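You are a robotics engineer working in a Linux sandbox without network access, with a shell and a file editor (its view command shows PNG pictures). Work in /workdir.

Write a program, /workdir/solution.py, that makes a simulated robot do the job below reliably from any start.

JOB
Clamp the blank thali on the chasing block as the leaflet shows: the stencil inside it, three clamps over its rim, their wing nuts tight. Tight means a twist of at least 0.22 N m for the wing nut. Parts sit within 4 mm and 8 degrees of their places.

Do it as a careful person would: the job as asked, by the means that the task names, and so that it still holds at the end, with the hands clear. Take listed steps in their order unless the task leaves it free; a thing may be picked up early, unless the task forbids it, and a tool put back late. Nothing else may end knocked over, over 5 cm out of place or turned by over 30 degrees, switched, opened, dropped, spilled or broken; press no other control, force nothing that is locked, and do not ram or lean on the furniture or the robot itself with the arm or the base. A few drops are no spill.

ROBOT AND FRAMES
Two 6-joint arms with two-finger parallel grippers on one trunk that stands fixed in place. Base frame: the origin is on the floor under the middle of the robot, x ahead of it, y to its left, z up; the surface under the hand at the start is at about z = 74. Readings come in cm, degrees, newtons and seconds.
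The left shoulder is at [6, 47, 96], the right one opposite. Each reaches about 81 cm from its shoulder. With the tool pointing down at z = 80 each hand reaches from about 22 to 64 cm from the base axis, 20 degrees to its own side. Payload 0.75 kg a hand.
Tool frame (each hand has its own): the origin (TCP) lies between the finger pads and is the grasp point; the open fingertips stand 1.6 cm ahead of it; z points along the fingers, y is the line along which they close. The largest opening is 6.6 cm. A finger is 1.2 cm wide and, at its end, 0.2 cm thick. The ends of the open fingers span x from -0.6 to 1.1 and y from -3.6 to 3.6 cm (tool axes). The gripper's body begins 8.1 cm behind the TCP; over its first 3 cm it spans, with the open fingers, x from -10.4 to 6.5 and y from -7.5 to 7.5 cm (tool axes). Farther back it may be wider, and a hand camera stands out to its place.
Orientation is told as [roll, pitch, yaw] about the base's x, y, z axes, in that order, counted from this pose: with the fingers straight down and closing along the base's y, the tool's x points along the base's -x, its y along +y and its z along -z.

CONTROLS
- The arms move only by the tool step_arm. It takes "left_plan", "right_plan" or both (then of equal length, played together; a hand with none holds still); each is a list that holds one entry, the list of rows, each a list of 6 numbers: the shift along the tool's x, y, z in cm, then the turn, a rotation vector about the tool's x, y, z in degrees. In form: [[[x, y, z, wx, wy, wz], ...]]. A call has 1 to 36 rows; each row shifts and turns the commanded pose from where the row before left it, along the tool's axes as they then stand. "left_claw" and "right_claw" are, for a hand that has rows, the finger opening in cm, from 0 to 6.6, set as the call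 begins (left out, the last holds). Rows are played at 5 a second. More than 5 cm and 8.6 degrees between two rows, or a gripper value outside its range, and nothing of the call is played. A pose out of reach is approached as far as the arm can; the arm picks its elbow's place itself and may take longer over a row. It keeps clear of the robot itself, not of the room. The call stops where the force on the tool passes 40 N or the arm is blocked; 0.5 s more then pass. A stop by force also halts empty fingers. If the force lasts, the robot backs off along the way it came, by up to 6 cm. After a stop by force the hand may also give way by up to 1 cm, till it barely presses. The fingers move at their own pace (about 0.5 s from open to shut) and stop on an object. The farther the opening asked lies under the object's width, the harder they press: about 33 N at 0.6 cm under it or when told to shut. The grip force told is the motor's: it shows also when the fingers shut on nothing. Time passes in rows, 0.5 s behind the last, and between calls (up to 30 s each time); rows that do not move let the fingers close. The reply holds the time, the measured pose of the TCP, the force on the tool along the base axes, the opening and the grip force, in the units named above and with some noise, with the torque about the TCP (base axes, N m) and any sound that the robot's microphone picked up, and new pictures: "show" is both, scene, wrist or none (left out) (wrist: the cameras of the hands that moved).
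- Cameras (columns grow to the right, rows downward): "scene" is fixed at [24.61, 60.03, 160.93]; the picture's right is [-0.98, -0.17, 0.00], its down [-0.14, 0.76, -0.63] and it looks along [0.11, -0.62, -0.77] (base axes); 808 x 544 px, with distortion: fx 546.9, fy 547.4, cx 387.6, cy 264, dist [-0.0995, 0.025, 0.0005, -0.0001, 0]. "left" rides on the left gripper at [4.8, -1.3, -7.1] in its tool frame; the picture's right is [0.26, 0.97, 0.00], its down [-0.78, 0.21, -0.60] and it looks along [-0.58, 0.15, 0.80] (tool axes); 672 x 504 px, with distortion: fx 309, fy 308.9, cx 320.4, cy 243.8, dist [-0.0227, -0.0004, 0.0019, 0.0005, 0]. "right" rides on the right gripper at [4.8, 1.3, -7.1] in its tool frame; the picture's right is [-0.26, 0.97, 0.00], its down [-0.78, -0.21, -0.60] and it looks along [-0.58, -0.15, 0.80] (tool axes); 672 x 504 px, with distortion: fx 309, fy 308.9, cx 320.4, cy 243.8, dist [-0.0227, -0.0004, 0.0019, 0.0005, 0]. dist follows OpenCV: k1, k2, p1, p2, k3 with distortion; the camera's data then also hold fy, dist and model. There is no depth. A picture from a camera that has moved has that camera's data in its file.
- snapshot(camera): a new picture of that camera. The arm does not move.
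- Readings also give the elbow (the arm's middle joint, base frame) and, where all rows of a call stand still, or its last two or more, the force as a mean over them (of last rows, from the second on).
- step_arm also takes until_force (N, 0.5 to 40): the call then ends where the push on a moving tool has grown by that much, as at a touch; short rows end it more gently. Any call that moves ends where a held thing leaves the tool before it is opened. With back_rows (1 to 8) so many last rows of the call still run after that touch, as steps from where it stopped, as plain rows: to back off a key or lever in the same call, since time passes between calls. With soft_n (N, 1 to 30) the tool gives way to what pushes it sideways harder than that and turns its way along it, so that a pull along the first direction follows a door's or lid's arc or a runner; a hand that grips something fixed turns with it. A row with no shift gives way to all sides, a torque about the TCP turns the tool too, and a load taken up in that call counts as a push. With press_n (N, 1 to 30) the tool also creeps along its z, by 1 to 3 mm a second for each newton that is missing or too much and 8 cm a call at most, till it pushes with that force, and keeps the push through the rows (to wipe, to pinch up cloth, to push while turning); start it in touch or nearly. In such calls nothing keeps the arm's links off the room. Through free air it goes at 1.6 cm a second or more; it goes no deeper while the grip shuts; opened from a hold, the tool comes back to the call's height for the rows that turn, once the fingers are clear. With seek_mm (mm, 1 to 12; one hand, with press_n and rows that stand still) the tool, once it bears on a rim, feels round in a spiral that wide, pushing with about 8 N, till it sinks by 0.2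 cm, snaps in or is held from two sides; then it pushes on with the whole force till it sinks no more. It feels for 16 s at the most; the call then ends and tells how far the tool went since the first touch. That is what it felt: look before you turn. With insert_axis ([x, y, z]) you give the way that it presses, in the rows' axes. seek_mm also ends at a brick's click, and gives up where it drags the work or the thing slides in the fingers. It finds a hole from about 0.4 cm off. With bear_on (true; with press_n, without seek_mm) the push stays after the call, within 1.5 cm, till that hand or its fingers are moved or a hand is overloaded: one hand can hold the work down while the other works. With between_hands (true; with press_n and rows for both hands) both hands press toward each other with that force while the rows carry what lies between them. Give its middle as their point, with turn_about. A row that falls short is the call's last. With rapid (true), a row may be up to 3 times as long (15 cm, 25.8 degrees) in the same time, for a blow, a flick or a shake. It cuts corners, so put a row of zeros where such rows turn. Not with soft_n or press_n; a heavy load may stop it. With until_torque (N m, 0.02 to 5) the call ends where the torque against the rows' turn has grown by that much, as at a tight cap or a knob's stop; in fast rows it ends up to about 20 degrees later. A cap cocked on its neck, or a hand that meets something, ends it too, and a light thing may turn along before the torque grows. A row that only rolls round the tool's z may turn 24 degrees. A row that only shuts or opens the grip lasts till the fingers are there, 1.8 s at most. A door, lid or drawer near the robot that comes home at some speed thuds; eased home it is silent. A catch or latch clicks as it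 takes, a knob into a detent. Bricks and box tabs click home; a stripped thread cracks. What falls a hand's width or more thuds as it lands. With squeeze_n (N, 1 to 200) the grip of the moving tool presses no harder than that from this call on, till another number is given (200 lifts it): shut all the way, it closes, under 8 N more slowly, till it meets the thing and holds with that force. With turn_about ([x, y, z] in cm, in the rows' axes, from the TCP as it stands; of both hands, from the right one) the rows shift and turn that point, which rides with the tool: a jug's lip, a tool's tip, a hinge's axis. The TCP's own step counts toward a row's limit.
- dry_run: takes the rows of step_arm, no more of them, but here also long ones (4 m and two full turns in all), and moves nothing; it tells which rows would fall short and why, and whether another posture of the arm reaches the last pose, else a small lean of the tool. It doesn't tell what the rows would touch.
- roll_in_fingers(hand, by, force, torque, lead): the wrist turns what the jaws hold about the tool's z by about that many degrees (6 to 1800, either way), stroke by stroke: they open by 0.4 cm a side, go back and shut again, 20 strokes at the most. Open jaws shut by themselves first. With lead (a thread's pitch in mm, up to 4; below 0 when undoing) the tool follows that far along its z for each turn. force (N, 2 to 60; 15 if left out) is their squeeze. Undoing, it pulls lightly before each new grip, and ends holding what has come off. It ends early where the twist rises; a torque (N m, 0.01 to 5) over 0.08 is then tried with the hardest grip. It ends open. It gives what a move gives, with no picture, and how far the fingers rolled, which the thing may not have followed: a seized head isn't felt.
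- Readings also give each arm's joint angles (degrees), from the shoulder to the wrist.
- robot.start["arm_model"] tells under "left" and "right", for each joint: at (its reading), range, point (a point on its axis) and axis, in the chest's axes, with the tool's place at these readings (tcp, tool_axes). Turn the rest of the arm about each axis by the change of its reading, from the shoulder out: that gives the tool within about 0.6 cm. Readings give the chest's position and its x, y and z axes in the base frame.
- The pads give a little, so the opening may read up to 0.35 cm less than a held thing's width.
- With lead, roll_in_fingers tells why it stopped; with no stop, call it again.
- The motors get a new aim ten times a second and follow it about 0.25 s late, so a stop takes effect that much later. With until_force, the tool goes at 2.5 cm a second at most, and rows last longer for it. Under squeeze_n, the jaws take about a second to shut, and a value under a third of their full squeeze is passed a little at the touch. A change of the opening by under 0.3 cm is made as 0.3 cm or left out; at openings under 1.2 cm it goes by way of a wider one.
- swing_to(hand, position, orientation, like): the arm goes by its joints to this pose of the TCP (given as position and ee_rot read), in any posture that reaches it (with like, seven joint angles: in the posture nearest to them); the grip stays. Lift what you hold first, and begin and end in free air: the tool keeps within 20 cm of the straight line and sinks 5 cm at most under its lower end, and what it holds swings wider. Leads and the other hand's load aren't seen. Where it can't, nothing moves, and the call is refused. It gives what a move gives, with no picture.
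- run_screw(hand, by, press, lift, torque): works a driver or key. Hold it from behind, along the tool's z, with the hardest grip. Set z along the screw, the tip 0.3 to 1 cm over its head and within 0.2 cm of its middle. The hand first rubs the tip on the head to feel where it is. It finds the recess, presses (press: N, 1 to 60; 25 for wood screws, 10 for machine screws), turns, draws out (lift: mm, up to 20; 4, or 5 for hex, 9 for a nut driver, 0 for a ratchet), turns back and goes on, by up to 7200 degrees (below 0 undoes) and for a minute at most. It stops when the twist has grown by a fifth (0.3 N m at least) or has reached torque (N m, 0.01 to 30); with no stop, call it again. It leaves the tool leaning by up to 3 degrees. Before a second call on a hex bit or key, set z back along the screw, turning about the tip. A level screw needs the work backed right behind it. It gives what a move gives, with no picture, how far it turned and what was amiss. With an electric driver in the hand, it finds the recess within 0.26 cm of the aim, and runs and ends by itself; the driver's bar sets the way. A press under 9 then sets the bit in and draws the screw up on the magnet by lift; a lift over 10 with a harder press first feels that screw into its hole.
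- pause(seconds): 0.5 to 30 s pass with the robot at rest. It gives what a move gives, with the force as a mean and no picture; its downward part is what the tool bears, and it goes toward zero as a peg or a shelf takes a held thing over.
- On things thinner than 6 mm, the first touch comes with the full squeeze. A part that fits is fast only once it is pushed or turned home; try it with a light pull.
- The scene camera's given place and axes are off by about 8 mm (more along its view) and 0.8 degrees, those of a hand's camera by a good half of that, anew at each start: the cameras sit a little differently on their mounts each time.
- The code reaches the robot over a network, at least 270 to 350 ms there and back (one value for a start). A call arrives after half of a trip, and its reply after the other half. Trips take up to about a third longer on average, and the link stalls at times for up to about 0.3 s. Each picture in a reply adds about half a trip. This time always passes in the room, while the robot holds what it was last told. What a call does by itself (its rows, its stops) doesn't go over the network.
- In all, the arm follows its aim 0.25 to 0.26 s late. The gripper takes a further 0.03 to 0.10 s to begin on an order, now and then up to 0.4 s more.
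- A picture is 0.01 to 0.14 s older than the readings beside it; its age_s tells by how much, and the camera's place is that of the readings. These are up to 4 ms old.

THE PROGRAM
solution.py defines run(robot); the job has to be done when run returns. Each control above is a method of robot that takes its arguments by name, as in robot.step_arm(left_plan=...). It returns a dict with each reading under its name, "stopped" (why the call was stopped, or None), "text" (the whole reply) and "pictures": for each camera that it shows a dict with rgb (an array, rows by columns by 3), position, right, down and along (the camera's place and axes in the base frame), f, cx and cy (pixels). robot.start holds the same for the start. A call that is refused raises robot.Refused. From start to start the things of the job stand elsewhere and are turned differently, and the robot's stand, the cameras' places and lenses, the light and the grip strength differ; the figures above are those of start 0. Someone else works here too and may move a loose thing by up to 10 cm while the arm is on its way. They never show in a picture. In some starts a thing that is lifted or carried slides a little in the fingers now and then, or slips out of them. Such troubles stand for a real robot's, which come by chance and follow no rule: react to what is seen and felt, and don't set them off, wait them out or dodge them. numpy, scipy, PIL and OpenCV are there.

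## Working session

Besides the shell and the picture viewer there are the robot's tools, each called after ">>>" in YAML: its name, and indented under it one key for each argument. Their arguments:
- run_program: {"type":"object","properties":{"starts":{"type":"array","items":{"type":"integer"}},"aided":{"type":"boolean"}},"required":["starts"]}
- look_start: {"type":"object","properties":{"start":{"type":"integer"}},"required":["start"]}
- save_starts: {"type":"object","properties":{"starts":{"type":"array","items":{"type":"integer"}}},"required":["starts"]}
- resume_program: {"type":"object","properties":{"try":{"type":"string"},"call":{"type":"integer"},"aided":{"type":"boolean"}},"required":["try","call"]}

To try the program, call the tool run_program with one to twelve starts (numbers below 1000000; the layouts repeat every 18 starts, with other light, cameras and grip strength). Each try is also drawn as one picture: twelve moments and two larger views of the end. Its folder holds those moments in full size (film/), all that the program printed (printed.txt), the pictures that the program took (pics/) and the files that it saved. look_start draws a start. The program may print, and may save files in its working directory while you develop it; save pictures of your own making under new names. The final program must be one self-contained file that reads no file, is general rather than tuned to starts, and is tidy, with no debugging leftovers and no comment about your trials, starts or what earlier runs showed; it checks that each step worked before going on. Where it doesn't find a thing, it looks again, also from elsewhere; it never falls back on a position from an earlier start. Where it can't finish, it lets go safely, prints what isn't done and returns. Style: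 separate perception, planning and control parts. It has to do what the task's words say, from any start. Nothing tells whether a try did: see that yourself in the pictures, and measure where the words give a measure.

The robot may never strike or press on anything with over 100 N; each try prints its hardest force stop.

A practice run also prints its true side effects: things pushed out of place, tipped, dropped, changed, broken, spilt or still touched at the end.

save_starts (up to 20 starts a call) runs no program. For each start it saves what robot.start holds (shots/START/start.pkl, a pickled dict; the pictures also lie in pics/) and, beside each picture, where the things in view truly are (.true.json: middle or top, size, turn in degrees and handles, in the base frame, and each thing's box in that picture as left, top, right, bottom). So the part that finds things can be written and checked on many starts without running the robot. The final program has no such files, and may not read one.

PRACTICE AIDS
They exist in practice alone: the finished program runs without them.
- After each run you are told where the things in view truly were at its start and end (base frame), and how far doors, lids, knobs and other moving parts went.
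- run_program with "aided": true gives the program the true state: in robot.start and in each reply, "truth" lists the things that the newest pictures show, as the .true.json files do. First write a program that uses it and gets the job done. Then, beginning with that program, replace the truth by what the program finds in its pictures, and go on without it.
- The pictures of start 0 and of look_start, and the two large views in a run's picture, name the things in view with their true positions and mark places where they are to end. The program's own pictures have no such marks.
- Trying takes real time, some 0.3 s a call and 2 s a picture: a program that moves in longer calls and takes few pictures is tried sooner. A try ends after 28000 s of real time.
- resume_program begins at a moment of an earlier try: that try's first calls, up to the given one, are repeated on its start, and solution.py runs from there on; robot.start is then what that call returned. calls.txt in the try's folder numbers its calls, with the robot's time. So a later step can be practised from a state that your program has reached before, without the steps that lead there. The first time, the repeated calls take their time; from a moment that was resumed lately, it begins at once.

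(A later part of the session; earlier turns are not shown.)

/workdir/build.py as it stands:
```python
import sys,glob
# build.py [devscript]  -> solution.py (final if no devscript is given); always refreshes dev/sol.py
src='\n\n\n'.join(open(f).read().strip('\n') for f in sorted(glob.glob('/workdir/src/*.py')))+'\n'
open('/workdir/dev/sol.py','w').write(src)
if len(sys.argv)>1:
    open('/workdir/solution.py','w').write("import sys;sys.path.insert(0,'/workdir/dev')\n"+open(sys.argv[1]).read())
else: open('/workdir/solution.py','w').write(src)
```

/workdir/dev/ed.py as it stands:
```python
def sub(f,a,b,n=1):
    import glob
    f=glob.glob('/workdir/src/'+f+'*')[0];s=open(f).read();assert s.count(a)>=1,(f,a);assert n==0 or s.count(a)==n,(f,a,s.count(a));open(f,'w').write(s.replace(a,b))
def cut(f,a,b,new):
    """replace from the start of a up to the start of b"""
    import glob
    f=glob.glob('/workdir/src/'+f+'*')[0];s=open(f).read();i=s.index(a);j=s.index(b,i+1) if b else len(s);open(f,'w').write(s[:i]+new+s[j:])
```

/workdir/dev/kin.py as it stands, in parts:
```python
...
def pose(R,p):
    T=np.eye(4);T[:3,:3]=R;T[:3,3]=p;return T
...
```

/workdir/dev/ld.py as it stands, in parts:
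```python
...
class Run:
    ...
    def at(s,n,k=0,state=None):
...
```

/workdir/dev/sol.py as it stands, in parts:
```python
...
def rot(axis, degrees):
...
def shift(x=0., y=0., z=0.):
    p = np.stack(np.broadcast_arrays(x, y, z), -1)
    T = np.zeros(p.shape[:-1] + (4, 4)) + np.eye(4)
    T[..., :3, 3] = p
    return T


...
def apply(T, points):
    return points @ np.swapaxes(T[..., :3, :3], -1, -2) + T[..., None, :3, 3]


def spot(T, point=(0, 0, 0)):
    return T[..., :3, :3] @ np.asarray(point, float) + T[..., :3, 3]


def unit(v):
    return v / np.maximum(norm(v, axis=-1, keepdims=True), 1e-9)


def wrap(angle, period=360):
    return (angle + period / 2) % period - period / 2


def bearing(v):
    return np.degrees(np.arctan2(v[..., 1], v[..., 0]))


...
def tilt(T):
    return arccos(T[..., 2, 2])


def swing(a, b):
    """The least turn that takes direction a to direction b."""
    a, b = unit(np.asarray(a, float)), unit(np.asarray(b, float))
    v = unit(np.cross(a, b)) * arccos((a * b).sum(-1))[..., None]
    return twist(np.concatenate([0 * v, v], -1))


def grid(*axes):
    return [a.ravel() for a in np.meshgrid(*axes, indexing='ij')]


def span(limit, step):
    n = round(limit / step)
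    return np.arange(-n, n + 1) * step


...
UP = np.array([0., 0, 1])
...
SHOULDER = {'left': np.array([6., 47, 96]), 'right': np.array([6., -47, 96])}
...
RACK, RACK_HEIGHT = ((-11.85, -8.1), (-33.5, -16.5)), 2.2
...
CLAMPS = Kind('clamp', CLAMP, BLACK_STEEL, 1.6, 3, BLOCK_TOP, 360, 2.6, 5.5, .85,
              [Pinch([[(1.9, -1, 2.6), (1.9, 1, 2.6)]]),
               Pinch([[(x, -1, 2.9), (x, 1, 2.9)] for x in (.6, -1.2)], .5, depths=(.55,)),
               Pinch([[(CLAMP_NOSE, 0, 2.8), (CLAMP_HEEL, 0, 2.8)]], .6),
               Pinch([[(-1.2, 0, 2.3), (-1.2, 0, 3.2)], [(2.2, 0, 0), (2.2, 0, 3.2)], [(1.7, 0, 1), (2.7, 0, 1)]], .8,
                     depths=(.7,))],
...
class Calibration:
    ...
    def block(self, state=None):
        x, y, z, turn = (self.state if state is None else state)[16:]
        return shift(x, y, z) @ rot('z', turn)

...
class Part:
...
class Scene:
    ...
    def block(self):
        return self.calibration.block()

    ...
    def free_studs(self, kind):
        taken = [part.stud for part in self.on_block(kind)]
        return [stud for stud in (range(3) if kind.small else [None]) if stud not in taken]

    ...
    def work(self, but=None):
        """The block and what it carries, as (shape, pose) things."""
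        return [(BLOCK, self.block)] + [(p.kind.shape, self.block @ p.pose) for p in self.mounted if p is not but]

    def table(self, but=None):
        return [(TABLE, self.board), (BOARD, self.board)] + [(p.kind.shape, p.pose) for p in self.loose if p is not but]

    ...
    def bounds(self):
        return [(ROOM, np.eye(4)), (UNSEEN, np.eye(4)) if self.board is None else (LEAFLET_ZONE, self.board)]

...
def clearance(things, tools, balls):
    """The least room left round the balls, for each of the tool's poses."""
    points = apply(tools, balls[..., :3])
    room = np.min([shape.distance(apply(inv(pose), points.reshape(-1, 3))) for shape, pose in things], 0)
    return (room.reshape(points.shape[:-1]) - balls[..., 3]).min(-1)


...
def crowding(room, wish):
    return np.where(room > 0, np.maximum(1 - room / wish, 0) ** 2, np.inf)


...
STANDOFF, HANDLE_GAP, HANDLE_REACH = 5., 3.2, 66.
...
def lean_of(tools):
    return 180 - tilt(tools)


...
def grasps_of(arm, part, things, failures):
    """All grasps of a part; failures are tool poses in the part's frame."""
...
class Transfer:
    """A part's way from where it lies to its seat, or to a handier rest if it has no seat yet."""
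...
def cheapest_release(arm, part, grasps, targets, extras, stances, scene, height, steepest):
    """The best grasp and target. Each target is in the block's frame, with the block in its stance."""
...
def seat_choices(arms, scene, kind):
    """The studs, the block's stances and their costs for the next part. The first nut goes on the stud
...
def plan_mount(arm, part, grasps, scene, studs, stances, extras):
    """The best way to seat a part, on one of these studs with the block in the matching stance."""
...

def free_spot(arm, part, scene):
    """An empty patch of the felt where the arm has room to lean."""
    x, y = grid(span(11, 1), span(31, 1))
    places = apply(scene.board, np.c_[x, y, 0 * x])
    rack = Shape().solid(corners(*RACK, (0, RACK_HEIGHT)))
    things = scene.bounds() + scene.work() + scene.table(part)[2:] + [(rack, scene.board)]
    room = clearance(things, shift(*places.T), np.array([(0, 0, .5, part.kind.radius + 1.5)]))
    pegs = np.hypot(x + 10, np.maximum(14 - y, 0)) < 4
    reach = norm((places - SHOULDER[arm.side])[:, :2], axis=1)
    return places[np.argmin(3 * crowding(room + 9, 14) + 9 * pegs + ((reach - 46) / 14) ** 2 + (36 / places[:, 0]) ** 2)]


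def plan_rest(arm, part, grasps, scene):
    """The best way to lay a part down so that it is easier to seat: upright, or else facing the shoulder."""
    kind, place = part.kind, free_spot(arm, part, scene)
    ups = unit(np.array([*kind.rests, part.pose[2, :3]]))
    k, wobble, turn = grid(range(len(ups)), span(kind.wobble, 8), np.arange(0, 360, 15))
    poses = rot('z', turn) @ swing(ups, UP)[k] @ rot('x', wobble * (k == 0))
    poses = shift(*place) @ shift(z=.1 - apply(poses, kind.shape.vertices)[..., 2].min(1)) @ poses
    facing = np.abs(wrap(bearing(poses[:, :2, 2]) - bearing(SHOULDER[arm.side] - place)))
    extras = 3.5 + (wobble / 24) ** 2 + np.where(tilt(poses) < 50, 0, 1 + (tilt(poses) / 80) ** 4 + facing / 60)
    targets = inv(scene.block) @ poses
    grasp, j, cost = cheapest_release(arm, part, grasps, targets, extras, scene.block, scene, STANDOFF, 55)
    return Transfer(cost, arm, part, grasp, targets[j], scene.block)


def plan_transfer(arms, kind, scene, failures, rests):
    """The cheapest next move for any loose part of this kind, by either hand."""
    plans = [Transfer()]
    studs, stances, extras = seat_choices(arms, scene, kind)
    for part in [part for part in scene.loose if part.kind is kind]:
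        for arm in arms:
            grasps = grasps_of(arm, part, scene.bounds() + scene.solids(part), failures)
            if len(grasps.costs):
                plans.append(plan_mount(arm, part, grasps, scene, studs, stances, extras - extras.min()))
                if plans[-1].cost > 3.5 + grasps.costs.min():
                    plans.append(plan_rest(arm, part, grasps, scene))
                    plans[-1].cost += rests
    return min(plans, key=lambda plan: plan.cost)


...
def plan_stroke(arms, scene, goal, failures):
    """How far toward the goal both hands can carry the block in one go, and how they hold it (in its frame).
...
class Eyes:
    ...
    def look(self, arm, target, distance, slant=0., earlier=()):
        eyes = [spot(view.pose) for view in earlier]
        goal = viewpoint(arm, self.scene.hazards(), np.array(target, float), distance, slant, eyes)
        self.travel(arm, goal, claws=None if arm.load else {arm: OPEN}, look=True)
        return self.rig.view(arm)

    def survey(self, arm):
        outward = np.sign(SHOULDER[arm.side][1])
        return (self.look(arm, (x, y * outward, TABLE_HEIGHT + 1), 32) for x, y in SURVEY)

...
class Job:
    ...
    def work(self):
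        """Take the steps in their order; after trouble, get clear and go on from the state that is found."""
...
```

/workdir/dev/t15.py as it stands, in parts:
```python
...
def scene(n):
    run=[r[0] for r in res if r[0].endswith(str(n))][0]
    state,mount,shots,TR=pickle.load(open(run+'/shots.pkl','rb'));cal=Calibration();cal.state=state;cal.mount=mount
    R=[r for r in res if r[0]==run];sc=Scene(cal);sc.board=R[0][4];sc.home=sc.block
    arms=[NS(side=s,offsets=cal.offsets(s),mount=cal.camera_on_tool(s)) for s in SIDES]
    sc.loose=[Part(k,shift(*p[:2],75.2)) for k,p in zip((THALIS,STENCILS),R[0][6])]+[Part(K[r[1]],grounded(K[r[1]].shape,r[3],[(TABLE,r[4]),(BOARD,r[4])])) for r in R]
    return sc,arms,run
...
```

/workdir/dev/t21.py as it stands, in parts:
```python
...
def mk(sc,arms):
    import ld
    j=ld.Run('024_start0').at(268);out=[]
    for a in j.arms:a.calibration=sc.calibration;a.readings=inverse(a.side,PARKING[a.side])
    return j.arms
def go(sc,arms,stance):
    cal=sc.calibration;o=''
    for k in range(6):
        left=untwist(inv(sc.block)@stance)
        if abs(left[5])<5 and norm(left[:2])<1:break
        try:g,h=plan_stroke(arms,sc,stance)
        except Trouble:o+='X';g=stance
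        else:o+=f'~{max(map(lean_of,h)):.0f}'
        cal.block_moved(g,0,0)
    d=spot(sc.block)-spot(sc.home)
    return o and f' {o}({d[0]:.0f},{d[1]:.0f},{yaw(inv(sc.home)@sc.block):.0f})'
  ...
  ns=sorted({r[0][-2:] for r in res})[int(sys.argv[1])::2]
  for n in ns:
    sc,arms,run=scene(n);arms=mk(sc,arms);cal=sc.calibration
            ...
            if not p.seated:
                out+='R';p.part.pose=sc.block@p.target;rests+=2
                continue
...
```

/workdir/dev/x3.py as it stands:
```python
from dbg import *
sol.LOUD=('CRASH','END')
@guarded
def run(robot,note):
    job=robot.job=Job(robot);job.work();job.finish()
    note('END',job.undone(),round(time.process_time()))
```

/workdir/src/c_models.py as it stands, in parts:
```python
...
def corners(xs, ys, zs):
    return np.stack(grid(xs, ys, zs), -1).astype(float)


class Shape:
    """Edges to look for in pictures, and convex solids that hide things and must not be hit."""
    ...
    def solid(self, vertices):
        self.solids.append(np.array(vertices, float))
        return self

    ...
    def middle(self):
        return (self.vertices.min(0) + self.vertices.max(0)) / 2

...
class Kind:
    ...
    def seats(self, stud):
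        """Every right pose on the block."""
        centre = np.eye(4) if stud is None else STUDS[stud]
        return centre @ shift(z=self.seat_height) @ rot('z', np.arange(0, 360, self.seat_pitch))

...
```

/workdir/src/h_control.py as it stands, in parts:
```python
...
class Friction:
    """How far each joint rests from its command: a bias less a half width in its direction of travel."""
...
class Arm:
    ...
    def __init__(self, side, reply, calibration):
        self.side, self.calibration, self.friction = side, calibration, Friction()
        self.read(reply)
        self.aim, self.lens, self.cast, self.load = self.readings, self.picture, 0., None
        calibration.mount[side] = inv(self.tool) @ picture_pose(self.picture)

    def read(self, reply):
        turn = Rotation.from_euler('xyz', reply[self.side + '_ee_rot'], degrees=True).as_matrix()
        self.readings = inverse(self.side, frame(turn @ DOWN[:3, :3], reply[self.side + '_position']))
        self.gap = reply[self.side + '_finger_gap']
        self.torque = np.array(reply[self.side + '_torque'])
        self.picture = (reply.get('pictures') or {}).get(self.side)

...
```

```bash
cd /workdir/dev && python3 - <<'E'
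from ed import *
sub('g','upright, or else facing the shoulder."""','upright, or else with its top\n    facing outward, across the arm\'s reach."""')
sub('g',"facing = np.abs(wrap(bearing(poses[:, :2, 2]) - bearing(SHOULDER[arm.side] - place)))","facing = np.abs(wrap(bearing(poses[:, :2, 2]) - bearing(SHOULDER[arm.side] - place) + 80 * arm.outward))")
sub('g',"(tilt(poses) / 80) ** 4 + facing / 60)","(tilt(poses) / 80) ** 4 + facing / 30)")
sub('g',"((reach - 46) / 14) ** 2","((reach - 41) / 12) ** 2")
sub('h',"        self.side, self.calibration, self.friction = side, calibration, Friction()\n","        self.side, self.calibration, self.friction = side, calibration, Friction()\n        self.outward = np.sign(SHOULDER[side][1])\n")
sub('i',"""        outward = np.sign(SHOULDER[arm.side][1])
        return (self.look(arm, (x, y * outward,""","""        return (self.look(arm, (x, y * arm.outward,""")
s=open('t21.py').read().replace('plan_stroke(arms,sc,stance)','plan_stroke(arms,sc,stance,[])');open('t21.py','w').write(s)
E
cd .. && python3 build.py dev/x3.py && cd dev && cat > t33.py <<'E'
from t25 import *
r=Run('026_start7')
for n in (333,384,412):
    j=r.at(n,k=9);sc=j.scene;rests=0
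    for it in range(4):
        sc.loose=[p for p in sc.loose if p.kind is not CLAMPS or tilt(p.pose)>50 or it]
        p=plan_transfer(j.arms,CLAMPS,sc,[],rests)
        print(n,p.arm.side,round(p.cost,1),p.seated,p.grasp.widths.round(1),p.grasp.shown.round(2),lean_of(p.part.pose@inv(p.grasp.grips)).round(),lean_of(p.target@inv(p.grasp.grips)).round(),spot(sc.block@p.target).round(),tilt(p.target).round())
        if p.seated:break
        p.part.pose=sc.block@p.target;rests+=2
E
python3 t33.py; (python3 t21.py 0 > /tmp/p0.txt 2>&1 & python3 t21.py 1 > /tmp/p1.txt 2>&1 &) ; sleep 480; cat /tmp/p0.txt /tmp/p1.txt
```

```text
333 right 7.1 False 5.3 0.75 0.0 0.0 [ 48. -41.  77.] 90.0
333 right 3.5 True 5.3 0.75 54.0 36.0 [32. -5. 80.] 0.0
384 right 7.1 False 5.3 0.75 0.0 0.0 [ 48. -41.  77.] 90.0
384 right 2.2 True 5.3 0.77 48.0 42.0 [ 38. -21.  80.] 0.0
412 right 7.1 False 5.3 0.73 0.0 0.0 [ 48. -41.  77.] 89.0
412 right 2.2 True 5.3 0.75 48.0 41.0 [ 38. -21.  80.] 0.0
12 [57. -1.] 0 | r0.4/12 l1.5/9 ~32~40~40~40(0,0,-90) r0.8/35 | ~40(-4,3,-96) l3.3/48[r10] l4.8/54R ~40~32(-2,0,0) l0.2/10[l6] l8.4/16R l2.6/40[r4] 111
18 [41. -2.] -2 | r0.8/16 r1.7/18 ~24(0,-0,-60) r1.0/28 | l5.1/51R l1.2/41[r0] ~24(0,-0,-0) l7.0/56[l0] l10.2/35R l1.5/42[r0] 88
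20 [52. -5.] 0 | r0.3/7 ~24(-0,0,45) r0.6/2 ~32~40(-0,0,-75) r0.8/18 | ~24(-4,3,-84) l6.4/43[r0] ~32(-1,1,0) l4.4/73[l4] l6.8/53R l1.4/48[r0] 74
22 [53. -5.] -0 | r0.4/16 ~24(0,0,45) r0.7/18 ~32~40~40(-0,0,-75) r0.9/36 | ~24(-4,3,-84) l5.2/50[r0] ~32(-1,1,0) r4.1/55[r0] l6.9/50R l0.2/12[l6] 109
14 [43. -7.] -1 | r0.7/16 r1.1/12 r7.4/18R ~32(-0,0,90) r2.0/42 | l0.5/18[l4] ~32(0,0,0) l7.2/59[l0] l8.9/43[r0] 66
19 [41. -7.] 0 | r0.9/16 r1.1/13 ~24(0,-0,-60) r1.5/25 | l5.1/49R ~24(0,0,-96) l2.0/50[r0] l6.1/52R ~32(0,0,-0) l0.2/10[l0] l7.7/7R l3.7/53[r0] 135
21 [52. -6.] -1 | r0.4/2 ~24(0,0,45) r0.4/5 ~32~40(-0,0,105) r1.9/39 | ~32(-4,3,96) l4.2/73[l4] ~32(-1,1,0) l4.3/41[l6] l8.5/6R l3.2/41[r0] 65
23 [51. -4.] -2 | r0.8/8 ~24~40(0,-0,-75) r0.7/18 ~24~40(0,-0,150) r0.7/28 | ~24(-2,3,96) l4.1/62[l2] l5.2/49R ~32(0,0,5) l0.2/10[l4] l4.8/52R l1.5/46[r0] 146
```

```bash
sleep 500; tail -n +5 /tmp/p0.txt; tail -n +5 /tmp/p1.txt; pgrep -f t21.py
```

```text
24 [47. -0.] 0 | r1.8/8 ~24(0,0,45) r1.5/37 ~24(0,0,-15) r4.7/55 | ~24(0,-0,84) l4.3/72[l2] l7.2/51R ~24(-0,-0,0) l0.2/12[l0] r8.6/7R r2.6/43[r0] 143
26 [52. -7.] -2 | r0.5/16 ~32(0,0,45) r1.2/42 ~32(0,0,-15) r2.4/54 | l8.6/17R l6.4/52R l7.5/0R l9.5/0R ~32(-4,-0,-60) l11.5/0R l13.5/0R r15.3/91[r2] ~32(-2,1,0) l0.3/14[l6] l9.7/5R l3.4/47[r0] 199
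28 [ 42. -10.] 0 | r2.3/11 r6.2/43 r7.4/18R ~24(-0,0,-15) r2.3/47 | l4.7/53R l5.5/0R l7.5/0R l9.5/0R l11.5/0R l13.5/0R l15.5/0R l17.5/0R l19.5/0R l21.5/0R ~24(-2,0,-12) l3.6/50[r2] l4.5/73[r0] l9.0/9R l3.1/40[r0] 203
31 [38. -4.] 29 | r0.5/17 r0.7/13 ~24~8(0,0,-90) r1.1/48 | l8.2/19R l1.7/42[r0] l8.7/9R ~24~16(0,0,0) l2.2/35[r0] l8.9/46R l1.6/48[l0] 32
34 [46. -0.] -0 | r0.9/4 ~16(0,-0,45) r0.9/22 ~24~24(0,0,-75) r0.9/22 | l4.0/54[r2] ~24~16(0,-0,0) l4.9/46[r0] l6.7/54R l0.2/12[l0] 28
25 [ 39. -11.] -38 | r0.7/2 r2.4/21 r7.1/12R ~32(0,0,-60) r2.3/41 | l3.4/52[r6] l5.2/55R ~24~32~40(0,0,-0) l1.2/29[r0] l8.6/9R l6.7/50R l7.3/56[r0] 74
27 [38. -6.] 0 | r0.4/13 r0.9/6 ~8(0,0,-30) r8.1/1 | l7.0/54R l1.1/42[r4] l7.7/7R ~8(0,-0,0) l5.3/56[l0] l10.6/7R l4.8/49[r0] 110
29 [52. -5.] 0 | r0.8/3 ~24(-0,0,45) r0.6/22 ~40~32(0,0,105) r3.9/45 | ~40(0,3,84) l2.9/60[l12] ~32(-1,1,-0) l4.3/50[l4] l8.7/30R l2.7/43[r0] 124
33 [47. -0.] 1 | r1.1/22 ~8(0,-0,-15) r2.5/46 r7.3/6R ~24~24~16(0,-0,105) r2.1/36 | l4.1/73[l0] ~32(0,-0,-0) l4.1/66[l0] l9.0/8R l2.1/36[r0] 78
35 [52. -4.] -1 | r2.1/40 ~24(-0,0,30) l2.3/54 ~32~32(0,0,120) r3.7/42 | r6.5/51R ~24~32~32(-4,-0,-72) r0.3/12[r2] l8.7/13R ~32(-1,1,-0) l3.0/47[l4] l9.8/8R l1.6/48[r0] 104
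```

```bash
cd /workdir/dev && cat > t34.py <<'E'
from t21 import *
for n in sys.argv[1:]:
    sc,arms,run=scene(n);arms=mk(sc,arms)
    for kind in KINDS[:3]:
        for k,q in enumerate([q for q in sc.loose if q.kind is kind]):
            sc.loose.remove(q);st=sc.free_studs(kind)[0];sc.mounted.append(Part(kind,kind.seats(st)[0],st))
    print(n,'block',spot(sc.block).round(),'board',spot(sc.board).round(),[(p.middle.round().tolist(),round(tilt(p.pose))) for p in sc.loose],[spot(sc.block@S)[:2].round().tolist() for S in STUDS])
    st,sn,ex=seat_choices(arms,sc,NUTS);print(st[0],[(round(yaw(inv(sc.home)@s)),round(e,1)) for s,e in zip(sn,ex)])
    part=sc.loose[0]
    for a in arms:print(a.side,free_spot(a,part,sc).round())
    for y in range(6,34,6):
        o=f'{y}:'
        for x in range(28,60,6):
            P=Part(NUTS,shift(x,y,75.2)@rot('z',30));c=[]
            for a in arms:
                G=grasps_of(a,P,sc.bounds()+sc.work()+sc.table()[:2],[])
                c.append(plan_mount(a,P,G,sc,st,sn,ex-ex.min()).cost if len(G.costs) else 99)
            o+=f' {min(c[0],99):3.0f}/{min(c[1],99):2.0f}'
        print(o,flush=True)
E
(python3 t34.py 26 > /tmp/a.txt 2>&1 & python3 t34.py 28 > /tmp/b.txt 2>&1; wait); cat /tmp/a.txt /tmp/b.txt
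```

```text
26 block [52. -7. 75.] board [52. -7. 75.] [([36.0, 18.0, 75.0], 134), ([34.0, 5.0, 75.0], 96), ([42.0, 19.0, 76.0], 114)] [[62.0, -7.0], [47.0, 2.0], [47.0, -16.0]]
0 [(-60, np.float64(1.8)), (-60, np.float64(2.1)), (-60, np.float64(2.1)), (-72, np.float64(2.1)), (-72, np.float64(2.2)), (-72, np.float64(2.2)), (-48, np.float64(2.3)), (-48, np.float64(2.4)), (-84, np.float64(2.6)), (-84, np.float64(2.7)), (-96, np.float64(2.7)), (-60, np.float64(2.8)), (-72, np.float64(2.8)), (-48, np.float64(2.9)), (-96, np.float64(2.9)), (-108, np.float64(3.0))]
left [47. 24. 75.]
right [ 50. -38.  75.]
6:  99/ 0  99/ 0  99/ 1   9/99  99/99   8/99
12:  99/ 1  99/ 1  99/ 2  99/99  99/99  99/99
18:  99/ 2  99/ 3  99/99  99/99  99/99  99/99
24:  99/99  99/99  99/99  99/99  99/99  99/99
30:  99/99  99/99  99/99  99/99  99/99  99/99
28 block [ 42. -10.  75.] board [ 42. -11.  75.] [([24.0, 19.0, 75.0], 115), ([35.0, 26.0, 75.0], 90), ([34.0, 15.0, 76.0], 95)] [[52.0, -10.0], [37.0, -2.0], [37.0, -19.0]]
0 [(0, np.float64(0.9)), (0, np.float64(0.9)), (-24, np.float64(1.1)), (-36, np.float64(1.2)), (-12, np.float64(1.2)), (-48, np.float64(1.3)), (-24, np.float64(1.3)), (0, np.float64(1.3)), (-12, np.float64(1.3)), (-12, np.float64(1.3)), (-12, np.float64(1.3)), (-60, np.float64(1.4)), (0, np.float64(1.4)), (-24, np.float64(1.4)), (-36, np.float64(1.4)), (0, np.float64(1.4))]
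left [44. 20. 75.]
right [ 49. -42.  75.]
6:   4/ 0   3/ 0   3/ 2   3/99   3/99  99/99
12:   4/ 1   4/ 1   4/ 2   4/99   3/99  39/99
18:   4/ 2  99/ 3   4/99   4/99   3/99  37/99
24:   2/99   2/99   2/99   4/99   2/99  35/99
30:   2/99   2/99   2/99   4/99   2/99   2/99
```

```bash
cd /workdir/dev && python3 - <<'E'
from ed import *
cut('g','def free_spot(','def plan_transfer(','''def free_spots(arm, part, scene):
    """Two empty patches of the felt: one where this arm has room to lean, and one that the other arm reaches too."""
    x, y = grid(span(11, 1), span(31, 1))
    places = apply(scene.board, np.c_[x, y, 0 * x])
    rack = Shape().solid(corners(*RACK, (0, RACK_HEIGHT)))
    things = scene.bounds() + scene.work() + scene.table(part)[2:] + [(rack, scene.board)]
    room = clearance(things, shift(*places.T), np.array([(0, 0, .5, part.kind.radius + 1.5)]))
    pegs = np.hypot(x + 10, np.maximum(14 - y, 0)) < 4
    own, other = (norm((places - SHOULDER[arm.side] * (1, sign, 1))[:, :2], axis=1) for sign in (1, -1))
    costs = 3 * crowding(room + 9, 14) + 9 * pegs + ((own - 41) / 12) ** 2 + (36 / places[:, 0]) ** 2
    return places[[costs.argmin(), (costs + 3 * crowding(room, 3) + (np.maximum(other - 64, 0) / 2) ** 2).argmin()]]


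def plan_rest(arm, part, grasps, scene):
    """The best way to lay a part down so that it is easier to seat: upright and within reach of both hands,
    or else on its side with its top facing outward, across the arm's reach."""
    kind, ups = part.kind, unit(np.array([*part.kind.rests, part.pose[2, :3]]))
    k, wobble, turn, shared = grid(range(len(ups)), span(kind.wobble, 8), np.arange(0, 360, 15), (0, 1))
    poses, places = rot('z', turn) @ swing(ups, UP)[k] @ rot('x', wobble * (k == 0)), free_spots(arm, part, scene)[shared]
    poses = shift(*places.T) @ shift(z=.1 - apply(poses, kind.shape.vertices)[..., 2].min(1)) @ poses
    facing = np.abs(wrap(bearing(poses[:, :2, 2]) - bearing(SHOULDER[arm.side] - places) + 80 * arm.outward))
    upright = (1 - shared) * (3 if tilt(part.pose) < 50 else 1)
    sideways = 2 + 9 * shared + (tilt(poses) / 80) ** 4 + facing / 30
    extras = 3.5 + (wobble / 24) ** 2 + np.where(tilt(poses) < 50, upright, sideways)
    targets = inv(scene.block) @ poses
    grasp, j, cost = cheapest_release(arm, part, grasps, targets, extras, scene.block, scene, STANDOFF, 55)
    return Transfer(cost, arm, part, grasp, targets[j], scene.block)


''')
s=open('t21.py').read().replace("out+='R';","out+='R'+('s' if tilt(p.target)>50 else '')+str(spot(sc.block@p.target)[:2].round().astype(int).tolist()).replace(' ','');").replace("for n in ns:","for n in (sys.argv[2:] or ns):");open('t21.py','w').write(s)
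E
cd .. && python3 build.py dev/x3.py && cd dev && (python3 t21.py 0 26 12 35 > /tmp/p0.txt 2>&1 & python3 t21.py 1 28 27 25 > /tmp/p1.txt 2>&1 ; wait); cat /tmp/p0.txt /tmp/p1.txt
```

```text
26 [52. -7.] -2 | r0.5/16 ~32(0,0,45) r1.2/42 ~32(0,0,-15) r2.4/54 | l9.3/50R[46,8] ~40(-2,-3,-60) r1.7/26[r2] ~40(-1,1,0) l5.6/83[l8] l10.7/5Rs[46,24] l3.5/47[r0] 93
12 [57. -1.] 0 | r0.4/12 l1.5/9 ~32~40~40~40(0,0,-90) r0.8/35 | ~40(-4,3,-96) l3.3/48[r10] ~40~32(-2,0,0) l5.3/64[l6] l9.4/16Rs[51,30] l2.6/40[r4] 96
35 [52. -4.] -1 | r2.1/40 ~24(-0,0,30) l2.3/54 ~32~32(0,0,120) r3.7/42 | r7.5/51R[49,-35] ~24~32~32(-4,-0,-72) r0.3/12[r2] l9.7/13Rs[46,24] ~32(-1,1,-0) l3.0/47[l4] l10.8/8Rs[46,27] l1.6/48[r0] 107
28 [ 42. -10.] 0 | r2.3/11 r6.2/43 r8.4/18Rs[49,-42] ~24(-0,0,-15) r2.3/47 | l4.8/47R[36,9] r0.9/28[r6] l4.5/73[r4] l10.0/9Rs[42,20] l3.2/40[r0] 77
27 [38. -6.] 0 | r0.4/13 r0.9/6 ~8(0,0,-30) r8.1/1 | l7.0/54R[33,11] l1.4/48[r4] l7.8/55R[33,11] ~8(0,-0,0) l1.6/6[l0] l11.6/7Rs[44,25] l4.8/49[r0] 143
25 [ 39. -11.] -38 | r0.7/2 r2.4/21 r8.1/12Rs[48,-41] ~32(0,0,-60) r2.3/41 | l3.4/52[r6] ~24~32~40(0,0,-0) l5.3/59[r0] l9.6/9Rs[42,21] l6.7/50R[35,12] r0.7/22[r0] 71
```

>>> run_program:
  starts: [5,7,13,9,17,30,32,44,46]
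  aided: true

```text
start 5: the program ran to its end; ended at 1797 s after 775 calls; force stops 0; side effects: none; picture: runs/027_start5/film.png
truly, at the start (base frame, cm): chasing block middle [51.0, -3.8, 79.9], turned -92.0 degrees; blank brass thali middle [59.1, 26.0, 76.2], turned -94.0 degrees; leaf stencil middle [59.5, -36.8, 76.9], turned -95.0 degrees; step clamp middle [44.0, -20.4, 75.8], turned -82.0 degrees; step clamp middle [33.9, -28.8, 75.2], turned -65.0 degrees; step clamp middle [38.2, -40.4, 75.1], turned -164.0 degrees; wing nut middle [43.0, 14.8, 76.0], turned 113.0 degrees; wing nut middle [42.6, 24.1, 76.0], turned -19.0 degrees; wing nut middle [37.2, 14.9, 75.9], turned -94.0 degrees; chasing set board middle [50.5, -3.7, 76.2], turned -92.0 degrees
truly, at the end (base frame, cm): chasing block middle [51.3, -4.0, 79.9], turned -88.0 degrees; blank brass thali middle [51.4, -3.9, 81.0], turned -98.0 degrees; leaf stencil middle [51.4, -3.8, 82.0], turned -29.0 degrees; step clamp middle [61.5, -3.7, 81.3], turned 1.0 degrees; step clamp middle [46.5, -13.1, 81.3], turned -118.0 degrees; step clamp middle [45.9, 4.8, 81.3], turned 122.0 degrees; wing nut middle [46.4, -13.0, 84.1], turned 160.0 degrees; wing nut middle [45.8, 4.8, 84.1], turned -83.0 degrees; wing nut middle [61.5, -3.6, 84.1], turned -165.0 degrees
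775 END [] 116

start 7: the program ran to its end; ended at 2701 s after 897 calls; force stops 0; side effects: none; picture: runs/027_start7/film.png
truly, at the start (base frame, cm): chasing block middle [39.4, -11.6, 79.9], turned -9.0 degrees; blank brass thali middle [46.1, 15.1, 76.2], turned -90.0 degrees; leaf stencil middle [50.1, -42.2, 76.9], turned 91.0 degrees; step clamp middle [24.8, -45.6, 74.6], turned -84.0 degrees; step clamp middle [24.8, -35.3, 75.0], turned 118.0 degrees; step clamp middle [37.1, -42.6, 75.8], turned -54.0 degrees; wing nut middle [33.3, 19.5, 76.0], turned 75.0 degrees; wing nut middle [25.6, 16.3, 75.0], turned 8.0 degrees; wing nut middle [30.8, 27.1, 74.8], turned 138.0 degrees; chasing set board middle [41.6, -10.4, 76.2], turned -90.0 degrees; chasing block leaflet middle [72.3, -7.9, 87.3], turned -89.0 degrees
truly, at the end (base frame, cm): chasing block middle [39.6, -8.1, 79.9], turned 0.0 degrees; blank brass thali middle [39.6, -7.9, 81.0], turned -138.0 degrees; leaf stencil middle [39.7, -8.0, 82.0], turned 150.0 degrees; step clamp middle [30.7, -13.2, 81.3], turned -149.0 degrees; step clamp middle [39.8, 2.3, 81.3], turned 89.0 degrees; step clamp middle [48.6, -13.3, 81.3], turned -34.0 degrees; wing nut middle [39.7, 2.2, 84.1], turned -4.0 degrees; wing nut middle [37.0, 11.7, 76.4], turned 125.0 degrees; wing nut middle [30.7, -13.2, 84.1], turned -34.0 degrees; chasing set board middle [41.6, -10.4, 76.2], turned -90.0 degrees
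897 END ['1 wing nut not in place'] 283

start 13: the program ran to its end; ended at 1767 s after 738 calls; force stops 0; side effects: none; picture: runs/027_start13/film.png
truly, at the start (base frame, cm): chasing block middle [37.4, -3.9, 79.9], turned 179.0 degrees; blank brass thali middle [44.6, 32.0, 76.2], turned 18.0 degrees; leaf stencil middle [46.7, -28.6, 76.9], turned -90.0 degrees; step clamp middle [26.8, -21.1, 76.3], turned -164.0 degrees; step clamp middle [25.8, -33.0, 75.2], turned 41.0 degrees; step clamp middle [30.2, -40.7, 75.2], turned 116.0 degrees; wing nut middle [26.9, 33.2, 75.0], turned -86.0 degrees; wing nut middle [24.3, 20.5, 75.1], turned -90.0 degrees; wing nut middle [30.8, 15.6, 75.9], turned -145.0 degrees; chasing set board middle [40.7, -3.7, 76.2], turned -90.0 degrees; chasing block leaflet middle [69.9, -5.7, 87.3], turned -91.0 degrees
truly, at the end (base frame, cm): chasing block middle [37.6, -3.9, 79.9], turned -177.0 degrees; blank brass thali middle [37.7, -3.9, 81.0], turned -19.0 degrees; leaf stencil middle [37.7, -3.8, 82.0], turned -57.0 degrees; step clamp middle [28.4, 0.8, 81.3], turned 154.0 degrees; step clamp middle [46.3, 1.7, 81.3], turned 34.0 degrees; step clamp middle [38.2, -14.2, 81.3], turned -91.0 degrees; wing nut middle [28.4, 0.7, 84.1], turned 52.0 degrees; wing nut middle [38.1, -14.2, 84.1], turned -23.0 degrees; wing nut middle [46.2, 1.7, 84.1], turned -133.0 degrees
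738 END [] 118

start 9: the program ran to its end; ended at 1858 s after 730 calls; force stops 1, the hardest at 40 N; side effects: none; picture: runs/027_start9/film.png
truly, at the start (base frame, cm): chasing block middle [37.1, -5.4, 79.9], turned -90.0 degrees; blank brass thali middle [41.1, 20.1, 76.2], turned -90.0 degrees; leaf stencil middle [42.4, -30.4, 76.9], turned -90.0 degrees; step clamp middle [23.5, -30.9, 76.8], turned -136.0 degrees; step clamp middle [30.5, -34.3, 76.8], turned 54.0 degrees; wing nut middle [24.3, 29.6, 76.0], turned -46.0 degrees; wing nut middle [28.5, 23.9, 75.9], turned -22.0 degrees; wing nut middle [23.2, 18.7, 75.9], turned -156.0 degrees; chasing set board middle [36.6, -5.4, 76.2], turned -90.0 degrees; chasing block leaflet middle [64.7, -7.4, 87.3], turned -88.0 degrees
truly, at the end (base frame, cm): chasing block middle [37.7, -5.6, 79.9], turned -93.0 degrees; blank brass thali middle [37.7, -5.6, 81.0], turned -122.0 degrees; leaf stencil middle [37.9, -5.5, 82.0], turned -63.0 degrees; step clamp middle [47.9, -6.1, 81.3], turned -2.0 degrees; step clamp middle [32.1, -14.3, 81.3], turned -123.0 degrees; step clamp middle [33.0, 3.5, 81.3], turned 119.0 degrees; wing nut middle [32.9, 3.5, 84.1], turned 68.0 degrees; wing nut middle [47.9, -6.1, 84.1], turned -13.0 degrees; wing nut middle [32.1, -14.3, 84.1], turned 78.0 degrees; chasing set board middle [36.6, -5.4, 76.2], turned -90.0 degrees
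730 END [] 141

start 17: the program ran to its end; ended at 1944 s after 812 calls; force stops 0; side effects: none; picture: runs/027_start17/film.png
truly, at the start (base frame, cm): chasing block middle [51.6, -4.5, 79.9], turned -91.0 degrees; blank brass thali middle [60.9, 29.1, 76.2], turned 112.0 degrees; leaf stencil middle [56.4, -29.6, 76.9], turned -91.0 degrees; step clamp middle [45.0, -43.1, 75.0], turned -178.0 degrees; step clamp middle [32.7, -8.1, 75.0], turned 70.0 degrees; step clamp middle [34.7, -22.0, 75.7], turned -149.0 degrees; wing nut middle [41.7, 31.2, 75.7], turned 111.0 degrees; wing nut middle [40.2, 13.5, 76.0], turned 40.0 degrees; wing nut middle [34.5, 5.0, 74.9], turned 52.0 degrees; chasing set board middle [51.1, -4.5, 76.2], turned -91.0 degrees
truly, at the end (base frame, cm): chasing block middle [51.5, -2.8, 79.9], turned -91.0 degrees; blank brass thali middle [51.5, -2.6, 81.0], turned 61.0 degrees; leaf stencil middle [51.6, -2.6, 82.0], turned -92.0 degrees; step clamp middle [46.1, -11.5, 81.3], turned -123.0 degrees; step clamp middle [46.6, 6.3, 81.3], turned 119.0 degrees; step clamp middle [61.8, -3.0, 81.3], turned 0.0 degrees; wing nut middle [46.1, -11.6, 84.1], turned 18.0 degrees; wing nut middle [46.5, 6.3, 84.1], turned 78.0 degrees; wing nut middle [61.8, -3.0, 84.1], turned 30.0 degrees
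812 END [] 135

start 30: the program ran to its end; ended at 1988 s after 843 calls; force stops 0; side effects: none; picture: runs/027_start30/film.png
truly, at the start (base frame, cm): chasing block middle [57.1, -0.4, 79.9], turned -90.0 degrees; blank brass thali middle [62.6, 28.8, 76.2], turned 79.0 degrees; leaf stencil middle [63.2, -34.4, 76.9], turned 166.0 degrees; step clamp middle [39.1, 0.8, 74.6], turned -67.0 degrees; step clamp middle [39.6, -27.5, 75.2], turned -18.0 degrees; step clamp middle [42.3, -37.0, 74.6], turned 146.0 degrees; wing nut middle [43.6, 31.6, 76.0], turned 134.0 degrees; wing nut middle [44.6, 24.2, 76.0], turned 27.0 degrees; wing nut middle [40.7, 16.7, 75.0], turned 61.0 degrees; chasing set board middle [56.6, -0.4, 76.2], turned -90.0 degrees
truly, at the end (base frame, cm): chasing block middle [55.6, -0.3, 79.9], turned -90.0 degrees; blank brass thali middle [55.7, -0.3, 81.0], turned 31.0 degrees; leaf stencil middle [55.6, -0.3, 82.0], turned 150.0 degrees; step clamp middle [50.4, 8.6, 81.3], turned 119.0 degrees; step clamp middle [65.9, -0.3, 81.3], turned 0.0 degrees; step clamp middle [50.4, -9.3, 81.3], turned -122.0 degrees; wing nut middle [65.9, -0.3, 84.1], turned 125.0 degrees; wing nut middle [50.4, 8.6, 84.1], turned 39.0 degrees; wing nut middle [50.4, -9.3, 84.1], turned -7.0 degrees
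843 END [] 120

start 32: the program ran to its end; ended at 3413 s after 1061 calls; force stops 0; side effects: none; picture: runs/027_start32/film.png
truly, at the start (base frame, cm): chasing block middle [42.3, -6.6, 79.9], turned -90.0 degrees; blank brass thali middle [45.3, 28.5, 76.2], turned -101.0 degrees; leaf stencil middle [47.5, -31.6, 76.9], turned -90.0 degrees; step clamp middle [24.9, -33.0, 75.0], turned -109.0 degrees; step clamp middle [32.1, -28.2, 76.8], turned 0.0 degrees; step clamp middle [36.4, -37.7, 75.8], turned -90.0 degrees; wing nut middle [24.8, 18.7, 75.2], turned 54.0 degrees; wing nut middle [29.3, 30.6, 75.0], turned -32.0 degrees; wing nut middle [25.2, 10.4, 74.8], turned 85.0 degrees; chasing set board middle [41.8, -6.6, 76.2], turned -90.0 degrees; chasing block leaflet middle [70.5, -2.1, 87.3], turned -90.0 degrees
truly, at the end (base frame, cm): chasing block middle [42.5, -6.7, 79.9], turned -89.0 degrees; blank brass thali middle [42.5, -6.7, 81.0], turned -110.0 degrees; leaf stencil middle [42.6, -6.7, 82.0], turned -59.0 degrees; step clamp middle [52.8, -6.5, 81.3], turned 0.0 degrees; step clamp middle [37.3, 2.2, 81.3], turned 121.0 degrees; step clamp middle [37.4, -15.6, 81.3], turned -118.0 degrees; wing nut middle [24.8, 18.7, 75.2], turned 54.0 degrees; wing nut middle [52.8, -6.6, 84.1], turned -105.0 degrees; wing nut middle [37.2, 2.2, 84.1], turned 86.0 degrees; chasing set board middle [41.8, -6.6, 76.2], turned -90.0 degrees
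1061 END ['1 wing nut not in place'] 313

start 44: the program ran to its end; ended at 2113 s after 826 calls; force stops 0; side effects: none; picture: runs/027_start44/film.png
truly, at the start (base frame, cm): chasing block middle [51.4, -6.2, 79.9], turned -91.0 degrees; blank brass thali middle [55.6, 19.3, 76.2], turned -91.0 degrees; leaf stencil middle [56.4, -38.8, 76.9], turned 170.0 degrees; step clamp middle [49.4, -24.7, 75.8], turned -52.0 degrees; step clamp middle [35.1, -34.3, 75.2], turned -4.0 degrees; step clamp middle [32.6, -19.8, 75.0], turned 84.0 degrees; wing nut middle [34.7, 18.6, 75.0], turned -119.0 degrees; wing nut middle [33.7, 5.8, 74.8], turned 14.0 degrees; wing nut middle [41.3, 20.1, 75.9], turned 29.0 degrees; chasing set board middle [50.9, -6.2, 76.2], turned -91.0 degrees
truly, at the end (base frame, cm): chasing block middle [51.8, -6.2, 79.9], turned -87.0 degrees; blank brass thali middle [51.8, -6.3, 81.0], turned -136.0 degrees; leaf stencil middle [51.9, -6.2, 82.0], turned -177.0 degrees; step clamp middle [47.2, -15.4, 81.3], turned -117.0 degrees; step clamp middle [46.3, 2.6, 81.3], turned 125.0 degrees; step clamp middle [62.1, -5.8, 81.3], turned 2.0 degrees; wing nut middle [47.1, -15.4, 84.1], turned -37.0 degrees; wing nut middle [62.1, -5.7, 84.1], turned -168.0 degrees; wing nut middle [46.3, 2.4, 84.1], turned -130.0 degrees
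826 END [] 173

start 46: the program ran to its end; ended at 1590 s after 658 calls; force stops 0; side effects: none; picture: runs/027_start46/film.png
truly, at the start (base frame, cm): chasing block middle [42.1, -10.4, 79.9], turned -90.0 degrees; blank brass thali middle [50.4, 24.1, 76.2], turned -57.0 degrees; leaf stencil middle [51.6, -43.1, 76.9], turned 90.0 degrees; step clamp middle [23.4, -29.7, 75.0], turned 81.0 degrees; step clamp middle [30.8, -47.9, 75.0], turned -33.0 degrees; step clamp middle [27.8, -38.5, 75.8], turned -83.0 degrees; wing nut middle [24.4, 19.4, 74.7], turned -90.0 degrees; wing nut middle [34.9, 26.6, 75.0], turned 11.0 degrees; wing nut middle [33.7, 14.8, 76.0], turned -11.0 degrees; chasing set board middle [41.6, -10.4, 76.2], turned -90.0 degrees; chasing block leaflet middle [68.6, -10.4, 87.3], turned -90.0 degrees
truly, at the end (base frame, cm): chasing block middle [42.4, -10.6, 79.9], turned -107.0 degrees; blank brass thali middle [42.5, -10.6, 81.0], turned -124.0 degrees; leaf stencil middle [42.6, -10.5, 82.0], turned 103.0 degrees; step clamp middle [52.2, -13.7, 81.3], turned -17.0 degrees; step clamp middle [40.0, -0.6, 81.3], turned 104.0 degrees; step clamp middle [34.8, -17.6, 81.3], turned -137.0 degrees; wing nut middle [40.1, -0.5, 84.1], turned -133.0 degrees; wing nut middle [34.8, -17.6, 84.1], turned 31.0 degrees; wing nut middle [52.2, -13.6, 84.1], turned -22.0 degrees; chasing set board middle [41.6, -10.4, 76.2], turned -90.0 degrees
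658 END [] 94
```

```bash
cd /workdir && cat dev/n.sh dev/w.sh && for s in 7 32; do echo == $s; grep -E 'PLAN|TROUBLE|REST|SEAT|FORK|STROKE' runs/027_start$s/notes.txt | cut -c1-150 | tail -n 42; done
```

```text
# n.sh run-glob [grep-pattern] : notes of a run
[ -d /workdir/runs/$1 ] && G=/workdir/runs/$1 || G="/workdir/runs/$1*"; for d in $G; do echo "== ${d##*/}"; grep -E "${2:-.}" $d/notes.txt | sed 's/  */ /g; s/\[ /[/g' | cut -c1-${3:-200}; done
# w.sh RUN from to [regex] [width]
sh /workdir/dev/n.sh "$1" "${4:-.}" ${5:-130} | awk -v a=$2 -v b=$3 '$1+0>=a && $1+0<=b'
== 7
246 SEAT clamp 0.75 [ 0.08 -0.08 -0.05  0.08 -0.26 -0.81]
246 PLAN wing nut left 3.51 seated True move [0. 0. 0.] at [32.79 19.96 76.36] 95.44 width 1.07 shown 0.84 leans 46.75 51.51
254 TROUBLE the fingers miss the wing nut
274 PLAN wing nut left 4.68 seated True move [-0.  0. -0.] at [32.7  19.22 76.35] 95.78 width 1.07 shown 0.80 leans 42.50 53.78
279 TROUBLE the wing nut has slipped
306 PLAN wing nut left 1.13 seated True move [-3.12 -0.29 69.84] at [31.93 17.77 76.74] 0.72 width 4.20 shown 0.84 leans 0.06 0.74
306 STROKE [-2.45 -0.22 -0.    0.    0.   54.88] [-3.12 -0.29 -0.    0.    0.   69.84] [np.float64(32.0), np.float64(0.0)]
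323 STROKE [-0.55  0.77 -0.01  0.    0.   13.78] [-0.55  0.77 -0.01  0.    0.   13.78] [np.float64(16.0), np.float64(8.0)]
343 PLAN wing nut left 0.26 seated True move [ 0.  0. -0.] at [31.93 17.77 76.74] 0.72 width 4.20 shown 0.84 leans 0.06 0.74
362 SEAT wing nut 0.83 [-0.02  0.01  0.08  0.38  0.98 -0.35]
362 FORK left [-0. -0.  0.] 0.00
471 PLAN wing nut left 5.44 seated False move [0. 0. 0.] at [30.12 27.64 75.12] 100.84 width 1.07 shown 0.82 leans 35.42 52.45
478 REST 4.34
485 PLAN wing nut left 0.92 seated True move [0. 0. 0.] at [35.28 10.18 76.75] 0.49 width 4.20 shown 0.84 leans 30.40 30.05
505 SEAT wing nut 0.77 [-0.02 -0.05  0.04  0.25  1.11 -0.91]
505 FORK right [-0.  0. -0.] 0.00
620 PLAN wing nut right 7.69 seated False move [0. 0. 0.] at [25.06 16.73 75.32] 87.81 width 1.07 shown 0.27 leans 44.86 43.09
621 TROUBLE the wing nut is no longer there
640 PLAN wing nut right 7.43 seated False move [0. 0. 0.] at [25.04 16.74 75.32] 87.72 width 1.07 shown 0.30 leans 42.41 40.07
642 TROUBLE the wing nut is no longer there
661 PLAN wing nut right 7.62 seated False move [ 0. -0. -0.] at [25.05 16.75 75.32] 87.70 width 1.07 shown 0.20 leans 39.91 47.80
671 REST 3.88
680 PLAN wing nut right 2.86 seated True move [ 0. -0. -0.] at [35.96  9.25 76.75] 0.79 width 1.07 shown 0.73 leans 36.70 37.12
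689 TROUBLE stopped on the way: stopped in row 8 (right hand): the held thing left the tool; the commanded pose is now the measured one
707 PLAN wing nut right 2.10 seated True move [ 0. -0. -0.] at [36.48 12.26 76.75] 0.47 width 4.20 shown 0.86 leans 40.93 41.01
710 TROUBLE the wing nut is no longer there
731 PLAN wing nut right 1.74 seated True move [ 0.  0. -0.] at [36.48 12.2  76.75] 0.56 width 4.20 shown 0.86 leans 36.60 36.11
734 TROUBLE the wing nut is no longer there
753 PLAN wing nut right 1.79 seated True move [-0.  0. -0.] at [36.52 12.23 76.76] 1.37 width 4.20 shown 0.82 leans 38.10 39.27
756 TROUBLE the wing nut is no longer there
775 PLAN wing nut right 1.83 seated True move [-0.  0. -0.] at [36.48 12.22 76.75] 0.82 width 4.20 shown 0.82 leans 40.49 41.15
778 TROUBLE the wing nut is no longer there
797 PLAN wing nut right 1.67 seated True move [0. 0. 0.] at [36.49 12.23 76.75] 0.56 width 4.20 shown 0.86 leans 36.65 36.89
800 TROUBLE the wing nut is no longer there
819 PLAN wing nut right 1.85 seated True move [ 0.  0. -0.] at [36.48 12.25 76.75] 0.64 width 4.20 shown 0.82 leans 40.86 41.35
822 TROUBLE the wing nut is no longer there
841 PLAN wing nut right 1.81 seated True move [ 0. -0. -0.] at [36.48 12.24 76.75] 0.66 width 4.20 shown 0.82 leans 40.77 41.26
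844 TROUBLE the wing nut is no longer there
865 PLAN wing nut right 1.78 seated True move [-0.  0.  0.] at [36.48 12.2  76.74] 0.29 width 4.20 shown 0.86 leans 36.58 36.30
868 TROUBLE the wing nut is no longer there
887 PLAN wing nut right 1.89 seated True move [0. 0. 0.] at [36.49 12.22 76.75] 0.61 width 4.20 shown 0.82 leans 40.89 41.34
890 TROUBLE the wing nut is no longer there
== 32
56 PLAN thali left 0.32 seated True move [0. 0. 0.] at [45.8  27.83 76.03] 0.14 width 0.20 shown 1.00 leans 11.91 11.99
78 SEAT thali 0.95 [-0.09 -0.11  0.08 -0.22  0.05  8.  ]
78 PLAN stencil right 0.13 seated True move [0. 0. 0.] at [ 47.33 -32.4   76.87] 0.17 width 2.36 shown 1.00 leans 0.06 0.13
101 SEAT stencil 0.94 [ 0.02  0.06  0.11 -0.22 -0.15  0.25]
110 PLAN clamp right 0.73 seated True move [-0. -0. -0.] at [ 36.07 -38.2   75.78] 28.59 width 2.00 shown 0.73 leans 12.07 16.52
147 SEAT clamp 0.51 [-0.37 -0.16  0.43  2.75  6.06  0.11]
147 TROUBLE the clamp does not sit on its seat
151 PLAN clamp right 0.69 seated True move [0. 0. 0.] at [ 37.15 -15.89  81.74] 6.66 width 5.30 shown 0.83 leans 7.17 1.08
177 SEAT clamp 0.86 [-0.04  0.   -0.07  0.33 -0.29  2.67]
177 PLAN clamp right 1.06 seated True move [0. 0. 0.] at [ 32.   -28.8   76.98] 0.93 width 5.30 shown 0.81 leans 11.96 11.03
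200 SEAT clamp 0.84 [-0.02 -0.04 -0.05 -1.13 -0.14  0.59]
200 PLAN clamp right 8.39 seated False move [ 0.  0. -0.] at [ 24.62 -33.25  74.94] 89.60 width 5.30 shown 0.77 leans 19.29 19.29
206 REST 8.08
213 PLAN clamp right 3.62 seated True move [-0.01 -0.05 90.1 ] at [ 47.69 -40.08  76.14] 90.13 width 5.30 shown 0.83 leans 48.28 41.85
213 STROKE [-0.01 -0.05  0.02  0.    0.   90.1 ] [-0.01 -0.05  0.02  0.    0.   90.1 ] [np.float64(32.0), np.float64(16.0)]
233 PLAN clamp right 2.05 seated True move [0. 0. 0.] at [ 47.69 -40.08  76.14] 90.13 width 5.30 shown 0.83 leans 48.28 41.85
262 SEAT clamp 0.83 [ 0.04  0.05 -0.08 -0.64 -0.38 -0.5 ]
262 PLAN wing nut left 4.68 seated True move [0. 0. 0.] at [29.93 30.   75.26] 89.77 width 1.07 shown 0.80 leans 45.70 44.17
287 SEAT wing nut 0.84 [-0.07 -0.1   0.16  0.62  1.47  0.8 ]
287 FORK left [ 0.  0. -0.] 4.00
395 PLAN wing nut left 6.82 seated True move [  0.24   0.03 -90.02] at [25.59  9.97 74.76] 95.27 width 3.99 shown 0.89 leans 39.25 62.34
395 STROKE [  0.24   0.03  -0.03  -0.    -0.   -90.02] [  0.24   0.03  -0.03  -0.    -0.   -90.02] [np.float64(32.0), np.float64(16.0)]
411 PLAN wing nut left 6.82 seated True move [0. 0. 0.] at [25.59  9.97 74.76] 95.27 width 3.99 shown 0.89 leans 39.25 62.34
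434 SEAT wing nut 0.86 [-0.06 -0.07  0.1  -0.24 -0.45  0.3 ]
434 FORK left [0. 0. 0.] 0.00
541 PLAN wing nut left 7.08 seated True move [0. 0. 0.] at [29.88 30.04 74.92] 87.23 width 1.07 shown 0.80 leans 41.54 46.87
542 TROUBLE the wing nut is no longer there
588 TROUBLE no wing nut within reach
635 TROUBLE no wing nut within reach
680 TROUBLE no wing nut within reach
729 TROUBLE no wing nut within reach
775 TROUBLE no wing nut within reach
820 TROUBLE no wing nut within reach
868 TROUBLE no wing nut within reach
915 TROUBLE no wing nut within reach
962 TROUBLE no wing nut within reach
1008 TROUBLE no wing nut within reach
1055 TROUBLE no wing nut within reach
```

```bash
cd /workdir && for s in 5 13 9 17 30 44 46; do echo == $s; grep -E 'TROUBLE|REST|blocked' runs/027_start$s/notes.txt | cut -c1-130; done; grep -n -i 'stop' runs/027_start9/calls.txt | grep -vi torque | head -5 | cut -c1-250
```

```text
== 5
617 REST 5.22
== 13
59 TROUBLE stopped on the way: stopped in row 8 (left hand): the held thing left the tool; the commanded pose is now the measured 
246 REST 8.89
261 TROUBLE stopped on the way: stopped in row 7 (left hand): the held thing left the tool; the commanded pose is now the measured
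431 REST 7.48
592 REST inf
604 REST 7.91
== 9
228 REST 4.69
378 REST 8.23
557 TROUBLE the wing nut has slipped
578 REST 4.09
587 TROUBLE the wing nut is no longer there
== 17
245 REST 5.81
423 TROUBLE the fingers miss the wing nut
654 TROUBLE the fingers miss the wing nut
== 30
241 TROUBLE the clamp has slipped
515 TROUBLE stopped on the way: stopped in row 9 (left hand): the held thing left the tool; the commanded pose is now the measured
680 REST 7.11
== 44
225 REST 8.82
237 REST 4.09
261 TROUBLE the wing nut is no longer there
281 REST 3.55
295 REST 3.52
641 TROUBLE the wing nut is no longer there
670 REST 3.99
685 REST 3.53
== 46
156 REST 7.57
215 REST 4.07
510 REST 7.15
```

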